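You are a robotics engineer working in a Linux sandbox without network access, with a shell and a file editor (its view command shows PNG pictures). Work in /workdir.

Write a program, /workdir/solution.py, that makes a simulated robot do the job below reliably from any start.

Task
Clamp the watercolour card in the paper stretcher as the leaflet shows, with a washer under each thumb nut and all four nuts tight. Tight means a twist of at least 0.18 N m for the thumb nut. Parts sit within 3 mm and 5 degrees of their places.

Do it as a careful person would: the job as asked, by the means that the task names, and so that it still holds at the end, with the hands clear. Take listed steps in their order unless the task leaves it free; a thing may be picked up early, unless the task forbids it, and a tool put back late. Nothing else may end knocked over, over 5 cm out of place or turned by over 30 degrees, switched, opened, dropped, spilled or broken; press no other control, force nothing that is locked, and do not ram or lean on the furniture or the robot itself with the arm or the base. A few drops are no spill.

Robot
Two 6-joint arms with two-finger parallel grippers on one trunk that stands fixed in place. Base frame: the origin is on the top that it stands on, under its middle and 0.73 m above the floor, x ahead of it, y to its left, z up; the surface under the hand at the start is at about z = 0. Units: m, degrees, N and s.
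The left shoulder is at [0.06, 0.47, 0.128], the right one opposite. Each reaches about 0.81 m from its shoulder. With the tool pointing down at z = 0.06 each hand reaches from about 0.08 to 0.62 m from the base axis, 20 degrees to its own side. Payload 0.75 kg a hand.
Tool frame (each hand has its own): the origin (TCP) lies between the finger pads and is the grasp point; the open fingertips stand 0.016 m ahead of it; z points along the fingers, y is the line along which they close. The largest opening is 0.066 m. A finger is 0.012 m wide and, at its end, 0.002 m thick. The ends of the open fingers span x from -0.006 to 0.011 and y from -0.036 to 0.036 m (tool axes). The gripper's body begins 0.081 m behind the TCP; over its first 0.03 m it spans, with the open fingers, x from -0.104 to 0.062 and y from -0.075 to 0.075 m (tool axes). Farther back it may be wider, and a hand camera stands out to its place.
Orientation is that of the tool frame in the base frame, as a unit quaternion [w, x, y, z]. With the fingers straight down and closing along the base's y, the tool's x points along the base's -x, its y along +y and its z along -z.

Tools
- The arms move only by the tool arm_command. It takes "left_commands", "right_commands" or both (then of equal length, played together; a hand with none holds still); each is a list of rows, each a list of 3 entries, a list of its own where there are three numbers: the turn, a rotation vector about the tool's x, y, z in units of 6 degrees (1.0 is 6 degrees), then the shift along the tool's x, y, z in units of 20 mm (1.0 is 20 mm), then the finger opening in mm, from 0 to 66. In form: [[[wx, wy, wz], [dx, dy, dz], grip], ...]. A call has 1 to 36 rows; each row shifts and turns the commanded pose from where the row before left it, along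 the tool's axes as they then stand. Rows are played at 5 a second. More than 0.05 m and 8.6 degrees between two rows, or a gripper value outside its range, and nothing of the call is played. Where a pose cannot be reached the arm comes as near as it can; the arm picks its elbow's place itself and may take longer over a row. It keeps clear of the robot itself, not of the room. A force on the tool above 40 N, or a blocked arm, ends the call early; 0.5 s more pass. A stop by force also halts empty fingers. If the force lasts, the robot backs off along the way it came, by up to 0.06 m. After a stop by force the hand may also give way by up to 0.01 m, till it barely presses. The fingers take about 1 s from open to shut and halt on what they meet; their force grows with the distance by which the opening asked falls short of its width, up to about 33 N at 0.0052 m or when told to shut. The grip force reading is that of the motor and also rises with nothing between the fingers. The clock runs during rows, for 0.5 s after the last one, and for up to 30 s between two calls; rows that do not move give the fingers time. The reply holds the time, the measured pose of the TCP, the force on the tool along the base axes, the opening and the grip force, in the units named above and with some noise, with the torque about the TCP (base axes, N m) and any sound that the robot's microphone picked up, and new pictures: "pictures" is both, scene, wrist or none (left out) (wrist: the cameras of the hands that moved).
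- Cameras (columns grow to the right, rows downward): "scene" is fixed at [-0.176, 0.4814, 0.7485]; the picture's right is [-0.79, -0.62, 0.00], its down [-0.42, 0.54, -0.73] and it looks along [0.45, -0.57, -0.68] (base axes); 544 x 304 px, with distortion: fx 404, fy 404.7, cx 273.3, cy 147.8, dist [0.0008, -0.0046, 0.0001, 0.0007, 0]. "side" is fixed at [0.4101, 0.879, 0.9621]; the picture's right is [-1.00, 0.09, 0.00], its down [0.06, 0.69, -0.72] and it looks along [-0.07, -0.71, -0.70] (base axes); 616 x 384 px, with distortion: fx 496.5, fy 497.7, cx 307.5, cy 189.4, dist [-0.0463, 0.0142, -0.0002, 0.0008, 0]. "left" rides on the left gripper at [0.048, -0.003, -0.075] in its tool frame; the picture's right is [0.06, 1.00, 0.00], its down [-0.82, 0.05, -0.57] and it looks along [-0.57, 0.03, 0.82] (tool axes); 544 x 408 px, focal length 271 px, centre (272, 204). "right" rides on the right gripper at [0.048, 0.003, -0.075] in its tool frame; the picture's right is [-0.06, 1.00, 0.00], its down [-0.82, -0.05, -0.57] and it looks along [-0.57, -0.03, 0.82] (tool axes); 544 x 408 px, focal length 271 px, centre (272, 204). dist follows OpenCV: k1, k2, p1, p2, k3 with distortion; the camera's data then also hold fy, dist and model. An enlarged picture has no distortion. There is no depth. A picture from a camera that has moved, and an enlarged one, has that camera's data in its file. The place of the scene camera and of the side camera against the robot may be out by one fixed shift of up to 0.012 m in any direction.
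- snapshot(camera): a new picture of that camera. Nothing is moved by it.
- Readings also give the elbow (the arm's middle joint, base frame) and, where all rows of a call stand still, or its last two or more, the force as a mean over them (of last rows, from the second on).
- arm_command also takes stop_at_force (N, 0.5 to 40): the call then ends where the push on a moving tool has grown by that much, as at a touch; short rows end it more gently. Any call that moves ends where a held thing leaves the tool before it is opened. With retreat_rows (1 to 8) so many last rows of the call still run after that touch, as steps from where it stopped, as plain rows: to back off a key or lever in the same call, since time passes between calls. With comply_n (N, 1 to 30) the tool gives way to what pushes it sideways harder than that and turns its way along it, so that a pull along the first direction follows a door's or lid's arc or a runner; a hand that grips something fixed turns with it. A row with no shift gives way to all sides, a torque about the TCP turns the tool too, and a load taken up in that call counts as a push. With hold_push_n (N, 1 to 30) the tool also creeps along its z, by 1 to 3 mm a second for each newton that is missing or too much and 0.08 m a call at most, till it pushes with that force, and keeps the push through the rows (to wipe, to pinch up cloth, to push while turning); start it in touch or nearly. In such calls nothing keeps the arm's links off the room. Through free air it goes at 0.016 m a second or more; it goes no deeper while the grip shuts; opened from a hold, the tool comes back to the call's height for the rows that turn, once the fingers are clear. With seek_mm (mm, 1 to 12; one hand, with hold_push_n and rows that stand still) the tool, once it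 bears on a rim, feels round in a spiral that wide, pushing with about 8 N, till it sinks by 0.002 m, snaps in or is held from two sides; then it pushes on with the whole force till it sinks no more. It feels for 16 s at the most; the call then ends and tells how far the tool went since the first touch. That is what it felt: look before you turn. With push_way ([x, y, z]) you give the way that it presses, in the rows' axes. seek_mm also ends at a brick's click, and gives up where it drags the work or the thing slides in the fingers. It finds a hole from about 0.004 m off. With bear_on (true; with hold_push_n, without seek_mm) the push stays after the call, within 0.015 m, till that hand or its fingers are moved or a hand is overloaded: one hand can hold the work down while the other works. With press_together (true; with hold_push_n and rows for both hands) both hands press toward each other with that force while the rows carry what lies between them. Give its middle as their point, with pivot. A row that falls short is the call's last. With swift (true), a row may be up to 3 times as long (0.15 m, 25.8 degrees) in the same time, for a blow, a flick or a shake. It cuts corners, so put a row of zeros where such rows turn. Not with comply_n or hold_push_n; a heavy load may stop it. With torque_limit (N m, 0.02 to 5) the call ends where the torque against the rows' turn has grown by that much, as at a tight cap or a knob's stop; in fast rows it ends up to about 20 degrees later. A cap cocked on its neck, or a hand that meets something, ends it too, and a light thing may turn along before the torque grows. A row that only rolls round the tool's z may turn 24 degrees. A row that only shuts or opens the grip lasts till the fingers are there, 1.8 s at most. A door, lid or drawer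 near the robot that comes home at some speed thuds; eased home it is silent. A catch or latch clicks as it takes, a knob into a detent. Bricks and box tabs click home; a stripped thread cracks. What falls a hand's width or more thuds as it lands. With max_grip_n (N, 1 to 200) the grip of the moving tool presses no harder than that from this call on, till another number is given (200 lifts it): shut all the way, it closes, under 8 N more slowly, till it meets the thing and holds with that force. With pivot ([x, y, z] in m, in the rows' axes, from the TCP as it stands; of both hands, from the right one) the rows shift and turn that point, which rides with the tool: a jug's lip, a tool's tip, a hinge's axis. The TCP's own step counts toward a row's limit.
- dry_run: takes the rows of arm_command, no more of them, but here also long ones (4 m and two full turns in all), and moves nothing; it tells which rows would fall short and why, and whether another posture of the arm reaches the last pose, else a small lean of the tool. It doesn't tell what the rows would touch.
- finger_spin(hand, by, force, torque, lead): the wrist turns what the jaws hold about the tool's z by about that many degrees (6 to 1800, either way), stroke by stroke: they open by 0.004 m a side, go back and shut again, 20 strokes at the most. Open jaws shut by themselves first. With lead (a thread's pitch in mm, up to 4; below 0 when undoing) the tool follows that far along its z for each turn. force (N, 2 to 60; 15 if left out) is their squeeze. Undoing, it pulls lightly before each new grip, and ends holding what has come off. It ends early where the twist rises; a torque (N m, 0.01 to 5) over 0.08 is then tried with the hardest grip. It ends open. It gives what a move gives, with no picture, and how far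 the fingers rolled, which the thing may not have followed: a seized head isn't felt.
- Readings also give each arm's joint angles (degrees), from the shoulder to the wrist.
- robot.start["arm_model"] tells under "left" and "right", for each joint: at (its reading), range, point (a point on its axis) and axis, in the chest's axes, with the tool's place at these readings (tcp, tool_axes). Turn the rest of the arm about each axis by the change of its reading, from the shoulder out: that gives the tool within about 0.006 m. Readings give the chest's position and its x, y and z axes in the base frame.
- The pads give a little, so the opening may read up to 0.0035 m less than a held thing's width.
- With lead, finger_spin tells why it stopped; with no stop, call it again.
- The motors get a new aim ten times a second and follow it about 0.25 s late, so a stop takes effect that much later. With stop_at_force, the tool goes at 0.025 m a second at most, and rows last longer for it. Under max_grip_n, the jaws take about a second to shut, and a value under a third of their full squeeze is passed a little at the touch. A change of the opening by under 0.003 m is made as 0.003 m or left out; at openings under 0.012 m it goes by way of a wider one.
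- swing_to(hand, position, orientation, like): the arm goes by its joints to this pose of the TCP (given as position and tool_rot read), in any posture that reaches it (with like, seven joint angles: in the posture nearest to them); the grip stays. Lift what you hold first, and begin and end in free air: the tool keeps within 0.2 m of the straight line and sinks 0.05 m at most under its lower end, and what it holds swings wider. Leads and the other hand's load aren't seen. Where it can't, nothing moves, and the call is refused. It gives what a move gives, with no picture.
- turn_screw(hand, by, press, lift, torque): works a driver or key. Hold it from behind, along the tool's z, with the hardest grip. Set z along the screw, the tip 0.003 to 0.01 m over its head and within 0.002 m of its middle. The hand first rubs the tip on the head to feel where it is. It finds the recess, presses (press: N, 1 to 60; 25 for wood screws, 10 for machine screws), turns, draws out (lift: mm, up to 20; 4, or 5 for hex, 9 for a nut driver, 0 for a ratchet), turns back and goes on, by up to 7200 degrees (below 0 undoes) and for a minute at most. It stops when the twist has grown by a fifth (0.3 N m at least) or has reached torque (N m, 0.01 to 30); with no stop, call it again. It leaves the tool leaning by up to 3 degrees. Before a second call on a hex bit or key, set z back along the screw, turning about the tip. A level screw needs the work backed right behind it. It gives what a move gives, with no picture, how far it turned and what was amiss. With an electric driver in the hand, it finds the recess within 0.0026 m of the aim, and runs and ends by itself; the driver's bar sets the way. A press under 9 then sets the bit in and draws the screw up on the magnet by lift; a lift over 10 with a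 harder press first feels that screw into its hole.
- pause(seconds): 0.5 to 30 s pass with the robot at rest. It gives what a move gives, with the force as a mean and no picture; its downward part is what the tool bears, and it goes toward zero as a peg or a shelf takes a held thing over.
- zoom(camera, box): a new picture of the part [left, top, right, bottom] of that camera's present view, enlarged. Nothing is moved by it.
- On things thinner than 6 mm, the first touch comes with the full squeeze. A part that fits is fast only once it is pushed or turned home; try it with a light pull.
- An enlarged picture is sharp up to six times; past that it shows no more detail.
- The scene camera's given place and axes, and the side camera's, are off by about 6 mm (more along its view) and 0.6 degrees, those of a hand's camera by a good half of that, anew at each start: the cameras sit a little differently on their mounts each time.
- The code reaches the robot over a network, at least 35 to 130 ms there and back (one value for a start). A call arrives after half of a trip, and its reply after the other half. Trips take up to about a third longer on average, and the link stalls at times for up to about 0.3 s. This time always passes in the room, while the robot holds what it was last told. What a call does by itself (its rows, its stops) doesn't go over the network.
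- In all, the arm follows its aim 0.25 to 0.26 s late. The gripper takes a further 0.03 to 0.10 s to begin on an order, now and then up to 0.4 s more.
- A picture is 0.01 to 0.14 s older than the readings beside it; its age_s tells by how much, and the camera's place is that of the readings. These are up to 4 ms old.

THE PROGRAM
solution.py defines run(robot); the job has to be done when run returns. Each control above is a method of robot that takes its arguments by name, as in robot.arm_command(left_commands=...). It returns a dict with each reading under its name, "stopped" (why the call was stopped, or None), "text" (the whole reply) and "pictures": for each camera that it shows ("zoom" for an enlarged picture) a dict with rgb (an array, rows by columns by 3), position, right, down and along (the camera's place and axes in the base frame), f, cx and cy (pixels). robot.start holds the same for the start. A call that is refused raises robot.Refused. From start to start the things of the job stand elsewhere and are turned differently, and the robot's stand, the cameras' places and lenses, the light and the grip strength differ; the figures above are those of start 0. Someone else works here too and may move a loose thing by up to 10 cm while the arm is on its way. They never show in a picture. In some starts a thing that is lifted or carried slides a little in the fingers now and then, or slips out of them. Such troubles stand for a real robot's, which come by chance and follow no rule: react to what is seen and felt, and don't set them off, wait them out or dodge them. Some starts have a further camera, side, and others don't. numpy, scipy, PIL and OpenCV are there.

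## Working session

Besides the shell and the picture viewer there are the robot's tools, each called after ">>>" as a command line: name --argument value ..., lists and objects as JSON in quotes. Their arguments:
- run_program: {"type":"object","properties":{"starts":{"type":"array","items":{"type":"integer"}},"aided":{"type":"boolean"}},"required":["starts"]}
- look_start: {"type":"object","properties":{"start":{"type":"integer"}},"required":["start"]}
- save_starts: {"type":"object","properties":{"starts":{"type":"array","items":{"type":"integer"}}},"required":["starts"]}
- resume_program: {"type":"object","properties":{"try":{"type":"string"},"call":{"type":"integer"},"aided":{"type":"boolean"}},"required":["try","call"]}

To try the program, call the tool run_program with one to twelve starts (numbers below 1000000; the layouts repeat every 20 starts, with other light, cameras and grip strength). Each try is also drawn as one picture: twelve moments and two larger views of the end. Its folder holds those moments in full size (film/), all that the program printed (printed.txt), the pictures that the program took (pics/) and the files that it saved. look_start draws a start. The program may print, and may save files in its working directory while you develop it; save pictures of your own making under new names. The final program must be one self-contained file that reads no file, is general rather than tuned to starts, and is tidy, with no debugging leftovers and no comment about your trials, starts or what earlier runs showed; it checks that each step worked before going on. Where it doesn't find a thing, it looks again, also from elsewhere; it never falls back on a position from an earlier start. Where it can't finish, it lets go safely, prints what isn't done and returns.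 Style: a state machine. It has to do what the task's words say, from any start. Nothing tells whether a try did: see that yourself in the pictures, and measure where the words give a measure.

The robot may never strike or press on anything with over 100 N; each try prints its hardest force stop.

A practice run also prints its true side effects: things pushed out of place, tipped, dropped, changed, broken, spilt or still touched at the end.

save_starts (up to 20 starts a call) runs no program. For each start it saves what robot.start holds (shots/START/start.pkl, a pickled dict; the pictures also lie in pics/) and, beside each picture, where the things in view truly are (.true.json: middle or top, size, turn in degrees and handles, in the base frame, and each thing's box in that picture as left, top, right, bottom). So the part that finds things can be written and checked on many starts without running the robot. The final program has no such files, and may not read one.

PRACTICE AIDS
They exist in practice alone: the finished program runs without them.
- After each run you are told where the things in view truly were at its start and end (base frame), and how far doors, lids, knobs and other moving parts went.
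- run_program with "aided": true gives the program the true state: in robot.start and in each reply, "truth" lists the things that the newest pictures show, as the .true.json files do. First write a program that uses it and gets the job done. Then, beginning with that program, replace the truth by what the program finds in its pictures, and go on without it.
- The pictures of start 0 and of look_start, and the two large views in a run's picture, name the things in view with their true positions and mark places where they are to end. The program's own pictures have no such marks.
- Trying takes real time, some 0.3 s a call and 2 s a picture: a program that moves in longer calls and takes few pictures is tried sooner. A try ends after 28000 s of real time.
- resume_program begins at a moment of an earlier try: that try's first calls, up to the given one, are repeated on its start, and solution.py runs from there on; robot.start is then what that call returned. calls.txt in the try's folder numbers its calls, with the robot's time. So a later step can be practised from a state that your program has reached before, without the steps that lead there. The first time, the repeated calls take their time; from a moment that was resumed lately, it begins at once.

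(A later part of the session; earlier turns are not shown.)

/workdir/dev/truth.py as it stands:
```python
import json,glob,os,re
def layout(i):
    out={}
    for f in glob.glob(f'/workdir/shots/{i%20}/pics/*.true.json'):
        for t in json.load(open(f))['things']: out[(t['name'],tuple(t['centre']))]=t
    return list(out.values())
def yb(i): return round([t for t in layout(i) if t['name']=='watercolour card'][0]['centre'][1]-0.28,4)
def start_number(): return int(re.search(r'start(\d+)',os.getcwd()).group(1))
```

```bash
cd /workdir; sed -n 120,224p dev/src/70_cell.py; cat dev/src/58_parts.py; cat dev/src/55_room.py; cat dev/ed.py
```

```text
    def go(self, arm, goal, **options):
        if not arm.anchored:
            arm.anchor()
        arm.bias = np.zeros(6)
        if arm.follow(self.route(arm, goal), **options):
            raise Trouble(f"the {arm.name} arm was stopped on its way")

    def park(self, arm):
        goal = arm.chain.solve(pose(np.r_[arm.chain.shoulder[:2] + (0.24, -0.04 * arm.chain.side), 0.24], leaning(0)))
        if np.abs(goal - arm.joints).max() > 0.1:
            self.go(arm, goal, rest=0)

    def viewpoints(self, arm, point, distance, pitches=(-35, -15, 5, 25, 45)):
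        """Joints, tool poses and lines of sight with which the hand's camera looks at a point."""
        for yaw, pitch in product(range(-180, 180, 20), pitches):
            tool = arm.aimed(leaning(yaw, pitch), point, -0.4, distance)
            joints = arm.solve(tool, 3)
            if joints is not None:
                yield joints, tool, point - apply(tool, arm.calibration.eye()[:3, 3])

    def viewpoint(self, arm, points, distance, unlike=(), screens=()):
        """The joints for a clear view of some points, from another side than the given sights; or None."""
        middle, options = points.mean(0), []
        for joints, tool, sight in self.viewpoints(arm, middle, distance):
            cost = (100 * (1 - arm.sees(tool, points).mean()) + 0.4 * abs(angle_between(sight, -UP) - 25)
                    + sum(max(0, 50 - angle_between(sight, other)) for other in unlike)
                    + 0.1 * arm.effort(joints) + 2 * self.whim())
            options.append((cost, joints, tool, middle - sight))
        best = (np.inf, None)
        for cost, joints, tool, eye in sorted(options, key=lambda option: option[0]):
            if cost < best[0] and self.room_for(arm, tool) > 0.015:
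                hidden = [shape.hides(apply(inverse(at), eye), apply(inverse(at), points)) for shape, at in screens]
                best = min(best, (cost + 100 * np.any(hidden, 0).mean(), joints), key=lambda option: option[0])
        return best[1]

    def colour_cast(self, arm, shot):
        """By how much the base and the board round it are too red and too blue in a hand's picture."""
        view = arm.view(shot)
        top = np.array([(x, y, 0) for x in np.linspace(-0.09, 0.09, 15) for y in np.linspace(-0.12, 0.12, 15)])
        round_it = top[(np.abs(top[:, :2]) > (0.075, 0.11)).any(1)] * (1.65, 1.4, 1) + (BOARD_TOP - BASE_TOP) * UP
        casts = []
        for points, proper in ((top, WOOD_TINT), (round_it, BOARD_TINT)):
            pixels = view.project(apply(self.base, points))
            shown = view.sample(view.image, pixels[None])[0, view.shows(pixels)] / arm.gains
            if len(shown) > 20:
                casts.append(np.median(tints(shown), 0) - proper)
        return casts

    def sight_base(self, arm, shot):
        """The base in a hand's picture as a sighting, or None."""
        view, calibration = arm.view(shot), arm.calibration
        doubt = calibration.doubt(shot[1], self.base) + spread(0.3, 0.001)

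        def rating(fit):
            return fit.support * overlap(view, self.base_shape, fit.place) ** 2 * (fit.count > 60)

        fit = Fit([view], self.base_shape, self.base, 4 * doubt, (5, 3, 3))
        for step in np.random.default_rng(0).multivariate_normal(np.zeros(6), doubt + spread(1, 0.003), 10):
            if rating(fit) > 0.8:
                break
            guess = slide_onto(view, self.base_shape, moved(self.base, step), 54)
            other = Fit([view], self.base_shape, guess, 4 * doubt + spread(2, 0.006), (24, 16, 10, 5, 3, 3))
            fit = max(fit, other, key=rating)
        return calibration.sighting(shot[1], self.base, view.camera, fit) if rating(fit) > 0.7 else None

    def sight_fingers(self, arm, shot):
        view = View(shot[0], arm.gains, arm.calibration.eye())
        fit = Fit([view], fingers_shape(shot[2]), np.eye(4), spread(1, 0.004), (16, 8, 4, 3))
        return arm.calibration.sighting(None, np.eye(4), view.camera, fit) if fit.support > 0.6 else None

    def calibration_postures(self, arm, count):
        """Postures that look at the base and differ as much as they can, a plain one first."""
        postures = []
        for yaw, pitch, roll, distance in product(range(0, 360, 20), (-25, -5, 15), (-20, 0, 20), (0.24, 0.31)):
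            tool = arm.aimed(leaning(yaw, pitch, roll), self.base[:3, 3], -0.3, distance)
            joints = arm.solve(tool, 5)
            if joints is not None and self.room_for(arm, tool) > 0.045:
                postures.append(joints)
        chosen = [self.viewpoint(arm, apply(self.base, self.base_shape.points), 0.36)]
        while len(chosen) < count:
            apart = np.linalg.norm((np.array(postures)[:, None] - chosen) * (3, 2, 2, 1.5, 1.5, 0.7), axis=2)
            chosen.append(postures[np.argmax(apart.min(1) + [0.02 * self.whim() for _ in postures])])
        return chosen[:1] + sorted(chosen[1:], key=lambda joints: joints[5])

    def calibrate(self, arm):
        """Looks at the base from many postures, which have to agree. Returns the shots."""
        shots, sightings, casts = [], [], []
        arm.calibration = Calibration(arm.chain, arm.calibration.lens)
        for joints in self.calibration_postures(arm, 10):
            self.travel(arm, joints, look=True, rest=2)
            shots.append(arm.shot())
            casts += self.colour_cast(arm, shots[-1])
            arm.gains = gains_against(np.median(casts, 0)) if casts else arm.gains
            sightings += filter(None, [self.sight_base(arm, shots[-1])])
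            arm.calibration.learn(sightings)
        for _ in range(2):
            bases = list(filter(None, (self.sight_base(arm, shot) for shot in shots)))
            fingers = list(filter(None, (self.sight_fingers(arm, shot) for shot in shots[::3])))
            arm.sightings = bases + fingers
            arm.calibration.learn(arm.sightings)
        if sum(arm.calibration.miss(sighting) < 3 for sighting in bases) < 7 or not fingers:
            raise Trouble(f"the {arm.name} hand's camera cannot make out the stretcher's base")
        return shots


# ---------------------------------------------------------------- the parts

class Grip:
    """A way to hold a part: its pose in the tool's frame, the width between the pads, and how awkward it is."""

    def __init__(self, place, width, cost=0.0):
        self.place, self.width, self.cost = place, width, cost


def pinched(axes, point, at):
    """A part's pose in a tool that has these axes in the part's frame, with a point of the part at a spot."""
    return pose(np.subtract(at, axes.T @ point), axes.T)


def depth_for(reach, pitch):
    """How far behind the tips a point is held so that their lower corner reaches this far below it."""
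    return (reach - TIP_WIDTH / 2 * abs(np.sin(np.radians(pitch)))) / np.cos(np.radians(pitch))


def bar_grips(span):
    """Grips on every face. In the better ones the fingertips stay well off the card, and the camera sees the bar's end."""
    grips = []
    for roll, pitch, offset, (short, cost) in product((0, 180, 90, -90), range(-40, 41, 10), np.linspace(-0.28, 0.28, 7) * span,
                                                      ((0.0055, 0), (0.009, 9), (0.003, 14))):
        width, height = (BAR_THICK, BAR_WIDTH) if roll % 180 else (BAR_WIDTH, BAR_THICK)
        at = (TIP_MIDDLE, 0, TIP - depth_for(height / 2 - short, pitch))
        grip = Grip(pinched(about(AHEAD, roll) @ leaning(0, pitch), offset * AHEAD, at), width,
                    cost + 0.15 * abs(pitch) + 200 * abs(offset))
        grip.cost += 12 * (angle_between(apply(grip.place, (span + BAR_WIDTH) / 2 * AHEAD) - LENS, UP) > 69)
        grips.append(grip)
    return grips


def washer_grips():
    reach = WASHER_THICK / 2 + 0.0012
    return [Grip(pinched(leaning(0, pitch), (0, 0, 0), (TIP_MIDDLE, 0, TIP - depth_for(reach, pitch))),
                 2 * WASHER_RADIUS, 0.02 * pitch ** 2 + 0.2 * abs(pitch)) for pitch in range(-24, 25, 4)]


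def nut_grips():
    head = (NUT_HEIGHT - NUT_HEAD) / 2 * UP
    return [Grip(pinched(leaning(0, pitch), head, (0.001 + 0.002 * abs(np.sin(np.radians(pitch))), 0, TIP - depth)),
                 2 * NUT_RADIUS, 0.1 * abs(pitch) + 1500 * (0.0075 - depth))
            for pitch in range(-180, 180, 5) for depth in (0.0075, 0.0055, 0.0035, 0.0015)]


def tipped(tilts):
    """Axes that lean by each of the tilts, in so many directions."""
    return [about(UP, 360 * step / count) @ about(AHEAD, tilt) for tilt, count in tilts for step in range(count)]


class Kind:
    """A sort of part: its looks and its bulk, how it may lie and be held, and where it belongs.

    Its mouths are the lower openings of its holes; its twins are the turns that leave it as it is;
    its drop is the height over its seat at which it is let go.
    """

    def __init__(self, name, shape, half, radius, seats, distance, stances, grips=(), mouths=(), drop=0.0):
        self.name, self.shape, self.seats, self.distance = name, shape, seats, distance
        self.stances, self.mouths, self.drop = stances, np.array(mouths, float), drop
        self.grips = sorted(grips, key=lambda grip: grip.cost)
        self.half, self.radius = np.array(half, float), radius
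        self.size = self.half + (radius, radius, 0)
        self.twins = np.array([pose(axes=about(UP, angle)) for angle in range(0, 360, 15 if radius else 180)])
        if radius:
            rim = [about(UP, angle)[:, 0] * radius for angle in range(0, 360, 30)]
        else:
            rim = [(x, y, 0) for x in np.linspace(-half[0], half[0], 25) for y in (-half[1], half[1])]
            rim += [(x, y, 0) for x in (-half[0], half[0]) for y in np.arange(-half[1], half[1], 0.01)]
        self.cloud = np.array([np.add(point, z * UP) for point in rim for z in (-half[2], half[2])])

    def solid(self, place):
        return solid(place, self.half, self.radius)


def bar_kind(name, span, colour, tabs, seats, distance):
    stances = [about(LEFT, pitch) @ about(AHEAD, roll)
               for rolls, pitches in (((0, 180), (0, 11, -11)), ((33, -33, 147, -147, 90, -90), (0,)))
               for pitch in pitches for roll in rolls]
    return Kind(name, bar_shape(span, colour, tabs), ((span + BAR_WIDTH) / 2, BAR_WIDTH / 2, BAR_THICK / 2), 0,
                seats, distance, stances, bar_grips(span),
                [(side * span / 2, 0, (tabs - 1) * BAR_THICK / 4) for side in (-1, 1)])


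CARD = Kind("card", slab_shape(CARD_HALF, CARD_THICK / 2, -CARD_THICK / 2, "white", 0.005),
            (*CARD_HALF, CARD_THICK / 2), 0, [pose(-CARD_THICK / 2 * UP)], 0.26, [np.eye(3)])
LONG_BAR = bar_kind("long bar", LONG_SPAN, "green", -1,
                    [pose((side * SHORT_SPAN / 2, 0, BAR_THICK / 2), about(UP, 90)) for side in (1, -1)], 0.2)
SHORT_BAR = bar_kind("short bar", SHORT_SPAN, "red", 1,
                     [pose((0, side * LONG_SPAN / 2, BAR_THICK / 2)) for side in (1, -1)], 0.18)
WASHER = Kind("washer", washer_shape(), (0, 0, WASHER_THICK / 2), WASHER_RADIUS,
              [pose(stud + (BAR_THICK + WASHER_THICK / 2) * UP) for stud in STUDS], 0.135,
              tipped([(0, 1), (25, 4), (70, 6)]), washer_grips(), [-WASHER_THICK / 2 * UP], 0.003)
NUT = Kind("thumb nut", nut_shape(), (0, 0, NUT_HEIGHT / 2), NUT_RADIUS,
           [pose(stud + (BAR_THICK + WASHER_THICK + NUT_HEIGHT / 2) * UP) for stud in STUDS], 0.14,
           tipped([(0, 1), (180, 1), (35, 8), (90, 12), (145, 6)]), nut_grips(), [-NUT_HEIGHT / 2 * UP],
           THREAD_LENGTH)
KINDS = (CARD, LONG_BAR, SHORT_BAR, WASHER, NUT)


class Part:
    """One part: where it was last seen, and how far along it is."""

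    def __init__(self, kind, place):
        self.kind, self.place = kind, place
        self.seat = None
        self.turned = self.tight = self.done = False
        self.setbacks = 0


# ---------------------------------------------------------------- what stands in the way

def solid(place, half, radius=0.0):
    """A box whose upright edges are rounded off by a radius, which adds to its size."""
    return inverse(place), np.array(half, float), radius


def clearance(solids, points, pads=0.0):
    """The least distance from the points to the solids; below zero where they overlap."""
    back, half, radius = (np.array(part) for part in zip(*solids))
    x, y, z = (np.abs(back[:, :3, :3] @ points.T + back[:, :3, 3:]) - half[..., None]).transpose(1, 0, 2)
    flat = np.sqrt(np.maximum(x, 0) ** 2 + np.maximum(y, 0) ** 2) + np.minimum(np.maximum(x, y), 0) - radius[:, None]
    outside = np.sqrt(np.maximum(flat, 0) ** 2 + np.maximum(z, 0) ** 2)
    return (outside + np.minimum(np.maximum(flat, z), 0) - pads).min()


def hand_solids(tool):
    return [solid(tool @ pose(centre), half) for centre, half in HAND_BOXES]


def surroundings(base, shoulders):
    """Table, board and cleats, the robot's own posts, and the zones past the board's edges that the hands keep out of."""
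    floor = base @ pose(-BASE_TOP * UP)
    return [solid(floor @ pose(-0.1 * UP), (2, 2, 0.1)),
            solid(floor, (*BOARD_HALF, BOARD_TOP)),
            solid(floor, (BASE_HALF[0] + 0.012, 0.021, BASE_TOP - 0.01)),
            solid(floor, (0.021, BASE_HALF[1] + 0.012, BASE_TOP - 0.01)),
            solid(floor @ pose((BOARD_HALF[0] + 0.02, 0, 0), about(LEFT, 35)) @ pose(0.1 * AHEAD), (0.1, 2, 0.4)),
            solid(floor @ pose(-(WALL + 0.1) * LEFT), (2, 0.1, 1)),
            solid(floor @ pose((BOARD_HALF[1] + 0.35) * LEFT), (BOARD_HALF[0], 0.3, 0.095)),
            solid(np.eye(4), (0, 0, 1), 0.06),
            *(solid(pose(shoulder), (0, 0, 0.1), 0.09) for shoulder in shoulders)]


def base_solids(base):
    return [solid(base @ pose(-BASE_TOP * UP), (*BASE_HALF, BASE_TOP)),
            *(solid(base @ pose(stud), (0, 0, STUD_HEIGHT), STUD_RADIUS) for stud in STUDS)]


def sub(path, old, new):
    path='/workdir/dev/src/'+path if not path.startswith('/') else path
    s=open(path).read()
    assert s.count(old)==1,(path,old,s.count(old))
    open(path,'w').write(s.replace(old,new))
def cut(path, start, end, new):
    """replace from start marker up to (not including) end marker (None = end of file)"""
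    path='/workdir/dev/src/'+path if not path.startswith('/') else path
    s=open(path).read()
    assert s.count(start)==1,(path,start,s.count(start))
    i=s.index(start);j=len(s) if end is None else s.index(end,i+1)
    open(path,'w').write(s[:i]+new+s[j:])
```

```bash
cd /workdir; ls runs | tail -20; ls runs/029_start101; cat dev/src/75_plan.py | sed -n 1,188p
```

```text
027_start50
027_start52
027_start54
027_start58
028_start57
028_start61
028_start64
028_start65
028_start69
028_start71
028_start75
028_start76
029_start100
029_start101
029_start104
029_start106
029_start111
029_start112
029_start113
029_start119
calls.txt
film
film.png
pics
printed.txt
solution.py
# ---------------------------------------------------------------- choosing arms and grips

def way_out(tool):
    """The steepest way up that runs along the pads; straight back if they lie nearly level, or high in the air."""
    roll, height = tool[..., 2:3, 1], tool[..., 2:3, 3]
    upward = (UP - roll * tool[..., :3, 1]) / np.sqrt(1.0001 - roll ** 2)
    return np.where((np.abs(roll) < 0.65) & (height < 0.14), upward, -tool[..., :3, 2])


def tidied(kind, place):
    """A measured pose without the slight lean that is only noise; round parts get a level y axis."""
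    axis = place[:3, 2] * (np.sign(place[2, 2]) if kind is WASHER else 1)
    level = 7 if kind.radius else 2.5
    for upright in (UP, -UP):
        axis = upright if angle_between(axis, upright) < level else axis
    if not kind.radius:
        return pose(place[:3, 3], swing(place[:3, 2], axis) @ place[:3, :3])
    return pose(place[:3, 3], about(UP, heading(axis)) @ about(LEFT, angle_between(axis, UP)))


def cheapest(options, default=None):
    return min(options, key=lambda option: option[0], default=default)


class Move:
    """One arm takes a part in one grip and brings it to a goal: a seat, a place to rest, or the other hand."""

    def __init__(self, cost, arm, grip, twin, goal, seat=None, aloft=False):
        self.cost, self.arm, self.grip, self.twin = cost, arm, grip, twin
        self.goal, self.seat, self.aloft = goal, seat, aloft


class Planner:
    """Finds the least awkward way to get a part to a free seat, or to a place on the way there."""

    RELAY = 20

    def __init__(self, cell):
        self.cell = cell

    def hold(self, arm, kind, place, grip, solids, limit=np.inf, rise=HOVER, lowest=-0.6):
        """The cost and the twin of the best pose in which an arm has a part at a place; inf if none beats the limit."""
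        tools = place @ kind.twins @ inverse(grip.place)
        best = (np.inf, None)
        if tools[:, 2, 2].min() > lowest:
            return best
        above = tools.copy()
        above[:, :3, 3] += rise * way_out(tools)
        costs = np.array([1, 0.5]) @ arm.strain(np.r_[tools, above]).reshape(2, -1)
        costs += np.where(tools[:, 2, 2] > lowest, np.inf, 6 * np.arccos(-0.9999 * tools[:, 2, 2]) + 20 * abs(tools[:, 2, 1]))
        points, pads = hand_cloud(round(grip.width + FINGER_ROOM, 3))
        for index in np.argsort(costs):
            if costs[index] >= min(limit, best[0] - 2):
                break
            hand, way = apply(tools[index], points), way_out(tools[index])
            if clearance(solids, hand + 0.002 * (kind is WASHER) * way, pads) > 0.0002:
                tight = ramp(clearance(solids, hand + 0.007 * way, pads), 0.005, 0)
                best = cheapest([best, (costs[index] + 12 * tight, kind.twins[index])])
        return best

    def seat_goals(self, kind):
        """Where a part is let go at each free seat."""
        return [(0, shifted(self.cell.base @ kind.seats[seat], kind.drop * UP), seat) for seat in self.cell.free_seats(kind)]

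    def carry(self, part, goals, grips, limit=np.inf):
        """The best move to one of the goals, which are given as (cost, place, seat); or None."""
        kind, solids, best = part.kind, self.cell.solids(part), None
        giver = self.cell.holder(part)
        around = {"solids": solids + giver.solids(), "lowest": 0.5} if giver else {"solids": solids}
        for grip, arm in product(grips, self.cell.arms):
            if arm is not giver and goals and grip.cost + goals[0][0] < limit:
                taking, twin = self.hold(arm, kind, part.place, grip, limit=limit - grip.cost - goals[0][0], **around)
                for cost, goal, seat in goals:
                    cost += grip.cost + taking + self.cell.whim()
                    if cost < limit:
                        cost += self.hold(arm, kind, goal, grip, solids, limit - cost)[0]
                    if cost < limit:
                        best, limit = Move(cost, arm, grip, twin, goal, seat), cost
        return best

    def seating_grips(self, part, arm, grips):
        """Those of the grips in which an arm can seat a part, as (cost, arm, grip), the best first."""
        solids, goals = self.cell.solids(part), self.seat_goals(part.kind)
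        options = [(grip.cost + min(self.hold(arm, part.kind, goal, grip, solids)[0] for _, goal, _ in goals), arm, grip)
                   for grip in grips]
        return sorted((option for option in options if option[0] < np.inf), key=lambda option: option[0])

    def rests(self, part, stances, onward, count=24):
        """The best free and flat places to lay a part in some stance, for one of (cost, arm, grip) to follow."""
        cell, kind, solids, spots, goals = self.cell, part.kind, self.cell.solids(part), [], []
        for x, y, (level, cost) in product(np.arange(-0.225, 0.12, 0.03), np.arange(-0.3, 0.36, 0.02),
                                           ((BOARD_TOP, 0), (0, 3), (BASE_TOP, 15))):
            spot = apply(cell.base, (x, y, level - BASE_TOP))
            if clearance(solids, spot[None] + 0.03 * UP) > 0.024 and clearance(cell.fixed, spot[None] - 0.002 * UP) < 0:
                spots.append((cost + 20 * np.linalg.norm(spot - part.place[:3, 3]), spot))
        for (cost, spot), stance in product(sorted(spots, key=lambda option: option[0]), stances):
            axes, cost = cell.base[:3, :3] @ stance, cost + self.RELAY
            place = pose(spot - (kind.cloud @ axes.T)[:, 2].min() * UP, axes)
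            worst = further = goals[count - 1][0] - cost if len(goals) >= count else np.inf
            for extra, arm, grip in onward:
                if extra < further:
                    further = min(further, extra + self.hold(arm, kind, place, grip, solids, further - extra)[0])
            outline = (kind.cloud * (1 + 0.005 / kind.size)) @ axes.T * (1, 1, 0) + spot
            if (further < worst and clearance(solids, outline + 0.013 * UP) > 0.012
                    and all(clearance(cell.fixed, point[None]) < 0 for point in outline[::6] - 0.002 * UP)):
                goals.append((cost + further, shifted(place, 0.0015 * UP), None))
                goals.sort(key=lambda goal: goal[0])
        return goals[:count]

    def meeting(self, part):
        """A move that holds a bar out in the air, so that the other hand can take it by another face."""
        cell, kind, pairs = self.cell, part.kind, []
        points, pads = hand_cloud(round(BAR_WIDTH + FINGER_ROOM, 3))
        for giver in cell.arms:
            takes = [(grip.cost, grip, *self.hold(giver, kind, part.place, grip, cell.solids(part))) for grip in kind.grips]
            takes = sorted((take for take in takes if take[2] < np.inf), key=lambda take: take[0] + take[2])
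            puts = self.seating_grips(part, cell.other(giver), kind.grips)
            for (own, first, taking, twin), (putting, _, second), other in product(takes[:40], puts[:40], kind.twins):
                tools = inverse(first.place), other @ inverse(second.place)
                if clearance(hand_solids(tools[0]), apply(tools[1], points), pads) > 0.012:
                    pairs.append((own + taking + putting, giver, first, twin, tools))
        best = None
        for cost, giver, grip, twin, tools in sorted(pairs, key=lambda pair: pair[0])[:20]:
            for y, yaw, roll in product((-0.05, 0, 0.05), range(0, 360, 45), range(0, 360, 45)):
                place = pose((cell.base[0, 3] - 0.03, y, 0.18), about(UP, yaw) @ about(AHEAD, roll))
                hands = [(arm, place @ tool) for arm, tool in zip((giver, cell.other(giver)), tools)]
                if all(tool[2, 2] < 0.1 and tool[1, 2] * arm.chain.side < 0.1 for arm, tool in hands):
                    total = cost + sum(arm.strain(tool) for arm, tool in hands)
                    if total < (best.cost if best else np.inf):
                        best = Move(total, giver, grip, twin, place, aloft=True)
        return best

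    def relay(self, part, stances, onward, limit=np.inf):
        """A move to a place of rest, if need be a far one. A nut may be let go a little askew, and then tips into its stance."""
        goals = self.rests(part, stances, onward)
        move = self.carry(part, goals, part.kind.grips, limit)
        if move or limit < np.inf:
            return move
        move = self.carry(part, self.rests(part, stances, onward, 120), part.kind.grips)
        if move or part.kind is not NUT:
            return move
        askew = [(cost, shifted(place @ pose(axes=axes), 0.002 * UP), None)
                 for cost, place, _ in goals[:8] for axes in tipped([(18, 8)])]
        return self.carry(part, askew, part.kind.grips)

    def clearings(self, part):
        """Places close by, on the same level, where a part would have more room round it."""
        solids, goals = self.cell.solids(part), []
        outline = apply(part.place, part.kind.cloud)
        outline[:, 2] = outline[:, 2].min()
        least = min(0.003, clearance(solids, outline + 0.004 * UP) - 0.0005)
        for distance, yaw in product((0.015, 0.03, 0.045), range(0, 360, 30)):
            shift = distance * about(UP, yaw)[:, 0]
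            if (all(clearance(solids, outline + share * shift + 0.004 * UP) > least for share in (0.25, 0.5, 0.75, 1))
                    and clearance(self.cell.fixed, outline.mean(0)[None] + shift - 0.003 * UP) < 0):
                room = clearance(solids, outline + shift + 0.024 * UP)
                goals.append((2000 * (0.024 - room) + 200 * distance, shifted(levelled(part.place), shift), None))
        return sorted(goals, key=lambda goal: goal[0])

    def dragging(self, part, goals):
        """A move that drags a part to one of the goals; its grip has the open fingertips just above the part."""
        top = (part.kind.cloud @ part.place[:3, :3].T)[:, 2].max() + 0.004
        part.place = levelled(part.place)
        grips = [Grip(pinched(leaning(yaw), top * UP, (TIP_MIDDLE, 0, TIP)), min(part.kind.half[0], 0.038))
                 for yaw in (range(0, 180, 30) if part.kind is CARD else [90])]
        return self.carry(part, goals, grips)

    def plan(self, part):
        """The next move of a bar, washer or nut. A nut can only be seated when held nearly along its axis."""
        kind = part.kind
        seating = [grip for grip in kind.grips if grip.place[2, 2] < (-0.97 if kind is NUT else -0.5)]
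        move = self.carry(part, self.seat_goals(kind), seating)
        if self.cell.holder(part) or (move and move.cost < self.RELAY + 20):
            return move
        onward = [option for arm in self.cell.arms for option in self.seating_grips(part, arm, seating[:40])[:3]]
        if part.place[2, 2] > -0.5:
            stances = [np.eye(3)] if kind.radius else [np.eye(3), about(UP, 90)]
            move = self.relay(part, stances, onward, move.cost - 5 if move else np.inf) or move
        if move or kind is WASHER:
            return move
        if kind is not NUT:
            return self.meeting(part)
        onward = [(0, arm, grip) for arm, grip in product(self.cell.arms, kind.grips)
                  if abs(angle_between(grip.place[:3, 2], -UP) - 45) < 1 and grip.cost < 8]
        stances = [about(UP, yaw) @ about(LEFT, 90) for yaw in range(0, 360, 45)]
        return self.relay(part, [axes for axes in stances if angle_between(axes[:, 2], part.place[:3, 2]) > 30], onward)
```

View /workdir/runs/029_start101/film.png

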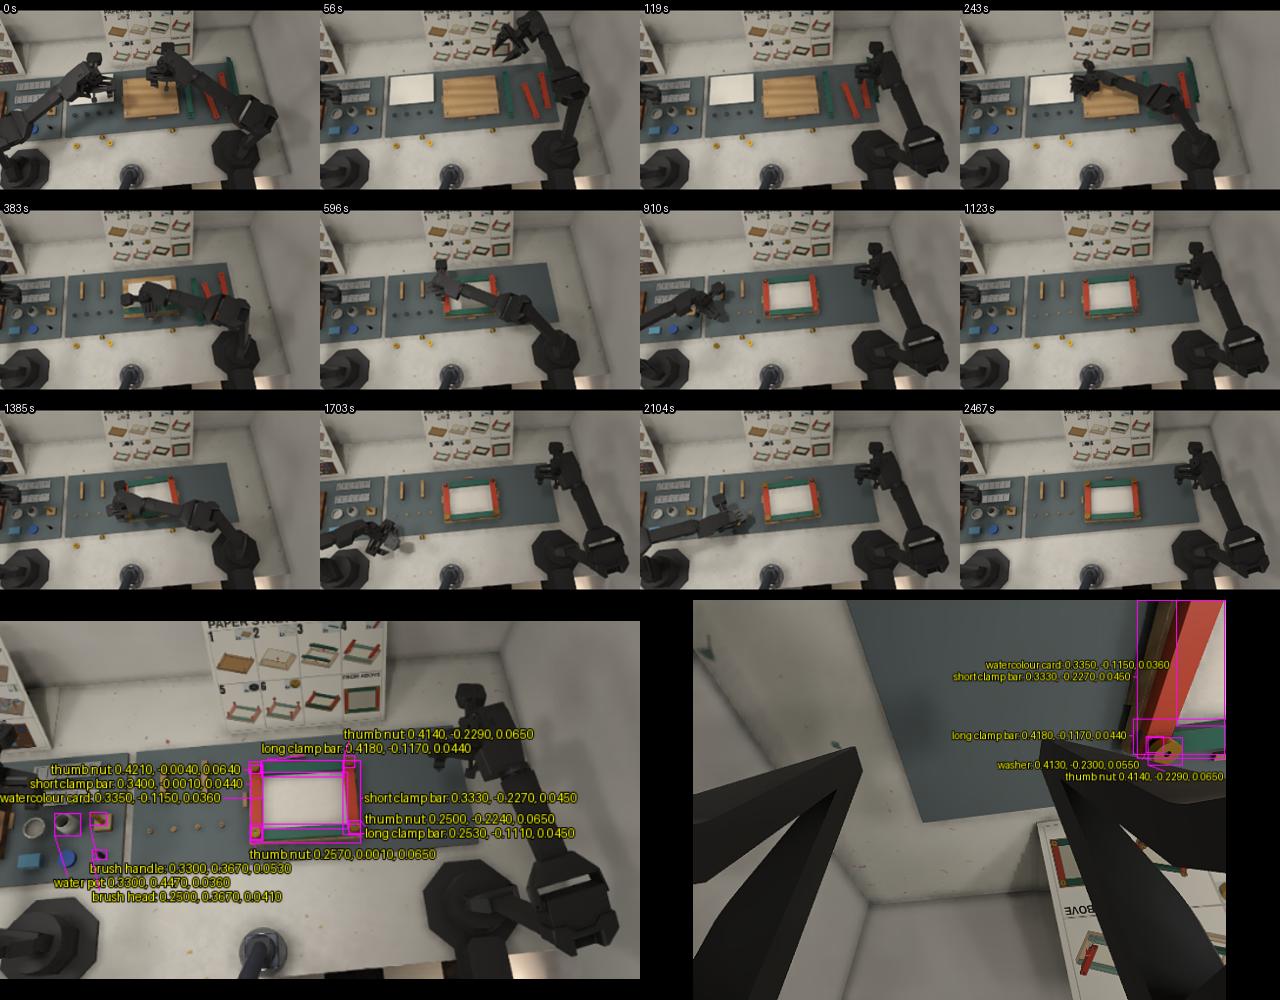

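```bash
cd /workdir/dev; cat t_base.py; echo ------; cat xjob.py | head -80; echo -----; grep -n "stroke\|centred\|shut \|nut 0\|pull" ../runs/028_start61/out.txt | sed -n 1,60p | cut -c1-220
```

```text
from off import *
for run in sys.argv[1:]:
  L=load(run);last=None;out=[]
  for i in range(len(L)):
    T=L[i][2].get('truth') if isinstance(L[i][2],dict) else None
    if not T: continue
    s=' '.join('%s/%.0f/t%s'%(tuple(int(round(1000*c)) for c in t['centre']),t['yaw'],t['tilt']) for t in T if t['name'] in('stretcher base','stretcher parts board'))
    b=[t for t in T if t['name']=='stretcher base']
    if not b: continue
    s='%s/%.0f/t%s'%(tuple(int(round(1000*c)) for c in b[0]['centre']),b[0]['yaw'],b[0]['tilt'])
    if s!=last: out.append(f'{i}:{s}'.replace(' ',''))
    last=s
  print(run,' '.join(out[-45:]))
  B=[t for l in L for t in (l[2].get('truth') or []) if t['name']=='stretcher parts board'];print(B[0]['centre'],B[0]['yaw'],B[-1]['centre'],B[-1]['yaw'])
------
import sys; sys.path.insert(0,'/workdir/dev')
from dbg import *
import truth,os,glob,traceback
NAME={'card':'watercolour card','long bar':'long clamp bar','short bar':'short clamp bar','washer':'washer','thumb nut':'thumb nut'}
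G={}
def dump(job):
    cell=job.cell;n=cell.robot.n
    d=dict(base=cell.base,base0=G['base0'],fixed=cell.fixed,room=cell.room,start=G['start'],n=n,surveys=job.surveys,
      parts=[(p.kind.name,{k:v for k,v in vars(p).items() if k!='kind'}) for p in cell.parts],
      arms={a.name:dict(errors=a.calibration.errors,cov=a.calibration.covariance,part=cell.parts.index(a.part) if a.part else None,
         **{k:getattr(a,k) for k in('gains','opening','command','anchored','bias','way','sightings','grip','width','joints')}) for a in cell.arms})
    d['start']=os.path.abspath('log.pkl') if G['path'] is None else G['path']
    pickle.dump(d,open(f'ck_{n:03d}_{cell.robot.t:.1f}.pkl','wb'))
def restore(robot):
    K=truth.start_number();path=sorted(glob.glob(f'/workdir/runs/*_start{K}/ck_*_{robot.start["time_s"]:.1f}.pkl'))[-1];say('resumed',path)
    d=pickle.load(open(path,'rb'));now=robot.start;G['path']=d['start'];G['base0']=d['base0']
    robot.start=G['start']=pickle.load(open(d['start'],'rb'))[2];job=Job(robot);cell=job.cell;robot.n=d['n'];job.calibrated=list(cell.arms)
    cell.base=d['base'];cell.fixed=d['fixed'];cell.room=d.get('room',d['fixed']);job.surveys=d['surveys'];cell.right.chain.wall=d['base0'][1,3]-WALL
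    for n,v in d['parts']:
        p=Part([k for k in KINDS if k.name==n][0],v['place']);vars(p).update(v);cell.parts.append(p)
    for a in cell.arms:
        s=dict(d['arms'][a.name]);a.calibration.errors=s.pop('errors');a.calibration.covariance=s.pop('cov');i=s.pop('part')
        a.note(now);vars(a).update(s);a.part=None if i is None else cell.parts[i]
    return job
def true(arm,tag='',part=None,place=None):
    part=part or arm.part;place=arm.tool@arm.grip if place is None else place
    W=G['base0']@inverse(pose([0.36,truth.yb(truth.start_number()),BASE_TOP]))
    T=[t for t in arm.reply.get('truth') or [] if t['name']==NAME[part.kind.name]]
    if not T: return f'   {tag} #{arm.robot.n}'
    q=apply(inverse(W),place[:3,3]);t=min(T,key=lambda t:np.linalg.norm(q-t['centre']))
    yaw='' if part.kind.radius else 'dyaw %.1f'%wrap(heading(W[:3,:3].T@place[:3,0])-t['yaw'],90)
    return f"   {tag} TRUE err {(1000*(q-t['centre'])).round(1)} {yaw} tilt {angle_between(place[:3,2],UP):.0f}/{t['tilt']} {t['centre']} #{arm.robot.n}"
def enter(job,state):
    watchdog()
    if job.cell.base is not None and 'base0' not in G: G['base0']=job.cell.base
    if state==job.choose or state==job.tighten: dump(job)
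    p=job.part
    return f"[{job.robot.n} t={job.robot.t:.0f} r={time.time()-G['t0']:.0f} c={time.process_time():.0f}] {state.__name__.upper()} "+(f"{p.kind.name} {(p.place[:3,3]*1000).round()}" if p and state.__name__ in('inspect',) else '')
def run(robot):
    robot=Log(robot);G['t0']=time.time();G['path']=None;G['start']=robot.start
    try:
        if robot.start['time_s']>0: job=restore(robot);job.run(job.choose)
        else: job=Job(robot);job.run(job.locate)
        say('END',[(p.kind.name,p.done) for p in job.cell.parts if not p.done],job.setbacks)
    except Exception: say(traceback.format_exc());raise
-----
13:   candidate thumb nut 0.86 0.85 [157.51  93.24   9.23]
14:   candidate thumb nut 0.75 0.75 [ 191.74 -197.22   13.01]
15:   candidate thumb nut 0.73 0.75 [187.67 128.62  13.78]
23:   candidate thumb nut 0.65 0.34 [158.85 247.22   9.47]
35:   shut gap 0.2
73:   shut gap 25.3
110:   shut gap 25.3
147:   shut gap 25.1
202:   shut gap 25.1
257:   shut gap 18.2
288:   shut gap 17.9
319:   shut gap 18.9
334:   shut gap 18.4
365:   shut gap 18.9
380:   shut gap 18.2
407:   check thumb nut 0.92 0.85 [-0.14  0.01 -0.    0.38  0.22 -0.51]     TRUE err [ 0.3 -0.7 -0.6]  tilt 0/0 [0.154, 0.093, 0.008] #388
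408:   check thumb nut 0.92 0.85 [-0.2  -0.02  0.   -0.3  -0.18  0.04]     TRUE err [-0.  -0.8 -0.5]  tilt 0/0 [0.154, 0.093, 0.008] #390
410:   check thumb nut 0.89 0.78 [-0.04  0.02  0.    0.35  0.4  -0.21]     TRUE err [ 0.3 -0.4 -0.8]  tilt 0/0 [0.154, 0.093, 0.008] #391
411:   shut gap 24.2
412:   grip thumb nut 0.95 0.96 0.91 [ 0.06  0.3  -0.02 -0.02 -0.   -0.8 ] gap 24.2
415:   grip thumb nut 0.95 0.97 0.92 [-0.04  0.31 -0.04  0.17 -0.03 -0.01] gap 23.2
416:   grip thumb nut 0.95 0.97 0.93 [ 0.05  0.   -0.03  0.   -0.01 -0.  ] gap 23.2
420:   grip thumb nut 0.95 0.98 0.95 [ 0.04 -0.04 -0.01 -0.01 -0.    0.01] gap 23.2
423:   grip thumb nut 0.96 0.96 0.92 [ 0.07  0.01 -0.01  0.03  0.01 -0.06] gap 23.2
426:   grip thumb nut 0.95 0.98 0.94 [ 0.02 -0.09 -0.01 -0.06 -0.    0.08] gap 23.2
429:   grip thumb nut 0.96 0.96 0.91 [-0.04  0.09  0.02  0.09  0.   -0.14] gap 23.2
432:   grip thumb nut 0.95 0.97 0.94 [-0.11  0.12  0.03  0.06 -0.   -0.09] gap 23.2
435:   grip thumb nut 0.95 0.96 0.92 [-0.01  0.01  0.02 -0.03  0.01  0.03] gap 23.2
438:   grip thumb nut 0.95 0.98 0.95 [ 0.18  0.01 -0.04  0.01  0.01 -0.  ] gap 23.2
441:   grip thumb nut 0.96 0.97 0.93 [-0.25 -0.01  0.05 -0.01 -0.02 -0.01] gap 23.2
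444:   grip thumb nut 0.94 0.96 0.91 [-0.15  0.01  0.04 -0.01 -0.01  0.01] gap 23.2
447:   grip thumb nut 0.96 0.97 0.92 [-0.05 -0.01  0.01  0.1  -0.   -0.15] gap 23.2
449:   grip thumb nut 0.95 0.98 0.95 [-0.03 -0.03  0.01 -0.06 -0.    0.08] gap 23.2
453:   grip thumb nut 0.95 0.98 0.95 [ 0.08 -0.1  -0.    0.03  0.01 -0.05] gap 23.2
456:   grip thumb nut 0.94 0.95 0.87 [-0.    0.13 -0.01  0.09 -0.   -0.12] gap 23.2
459:   grip thumb nut 0.94 0.96 0.90 [ 0.04  0.19 -0.02  0.07 -0.   -0.1 ] gap 23.2
462:   grip thumb nut 0.95 0.95 0.89 [-0.06 -0.15 -0.01 -0.01 -0.01  0.  ] gap 23.2
465:   grip thumb nut 0.95 0.97 0.93 [-0.03 -0.06  0.   -0.02 -0.    0.03] gap 23.2
468:   grip thumb nut 0.94 0.95 0.88 [-0.02  0.02 -0.03  0.02 -0.02 -0.04] gap 23.2
471:   grip thumb nut 0.95 0.98 0.94 [ 0.    0.11 -0.    0.02 -0.   -0.03] gap 23.2
474:   grip thumb nut 0.95 0.96 0.92 [-0.13 -0.11  0.02  0.02 -0.01 -0.03] gap 23.2
477:   grip thumb nut 0.94 0.96 0.92 [ 0.06 -0.24 -0.02 -0.08 -0.    0.11] gap 23.2
480:   grip thumb nut 0.94 0.95 0.89 [-0.26  0.01  0.09  0.27  0.    1.19] gap 23.2
482:   grip thumb nut 0.95 0.98 0.95 [-0.25  0.12  0.1   0.26  0.01  1.21] gap 23.2
486:   grip thumb nut 0.94 0.97 0.91 [-0.01  0.03  0.01  0.07  0.01 -0.09] gap 23.2
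489:   grip thumb nut 0.94 0.95 0.90 [-0.01 -0.16 -0.02 -0.06 -0.01  0.07] gap 23.2
491:   grip thumb nut 0.93 0.93 0.84 [ 0.1  -0.09 -0.09 -0.04 -0.03  0.02] gap 23.2
493:   grip thumb nut 0.95 0.95 0.90 [ 0.27 -0.1  -0.14 -0.02 -0.03 -0.02] gap 23.2
500:      nut 0.85 [-0.42  2.34 40.54]     TRUE err [-0.6  0.1  0.2]  tilt 1/0 [0.278, 0.005, 0.07] #471
501:      centred [ 1.17 -0.84 12.71] [0.4 1.2 2.8] 472
502:      shut [-1.76 -0.75  0.89] gap 24.2
503:   stroke  gap 23.7 [ 0.6  0.7 -0.2] 0.09 0.07     TRUE err [ 1.6 -1.  12.8]  tilt 180/0 [0.276, 0.004, 0.069] #475
504:      nut 0.84 [-1.29 -0.85 29.76]     TRUE err [-0.6 -0.3  0.3]  tilt 0/0 [0.276, 0.004, 0.069] #478
505:      centred [ 1.49 -0.56 13.66] [0.5 0.4 2.6] 479
506:      shut [-1.16 -0.94  2.07] gap 25.1
507:   stroke  gap 23.5 [3.7 7.2 1.7] 0.06 0.06     TRUE err [ 1.8  0.1 14.2]  tilt 180/0 [0.275, 0.003, 0.068] #482
508:      nut 0.84 [-0.78  0.32 30.4 ]     TRUE err [-0.4 -0.4  0.4]  tilt 1/0 [0.275, 0.003, 0.068] #485
509:      centred [ 1.02  0.66 13.25] [0.8 0.8 2.1] 487
510:      shut [-2.99 -0.48  1.27] gap 25.3
511:      nut 0.80 [ 0.71 -0.31 12.38]     TRUE err [-0.6 -0.1  0.8]  tilt 1/0 [0.275, 0.003, 0.068] #490
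```

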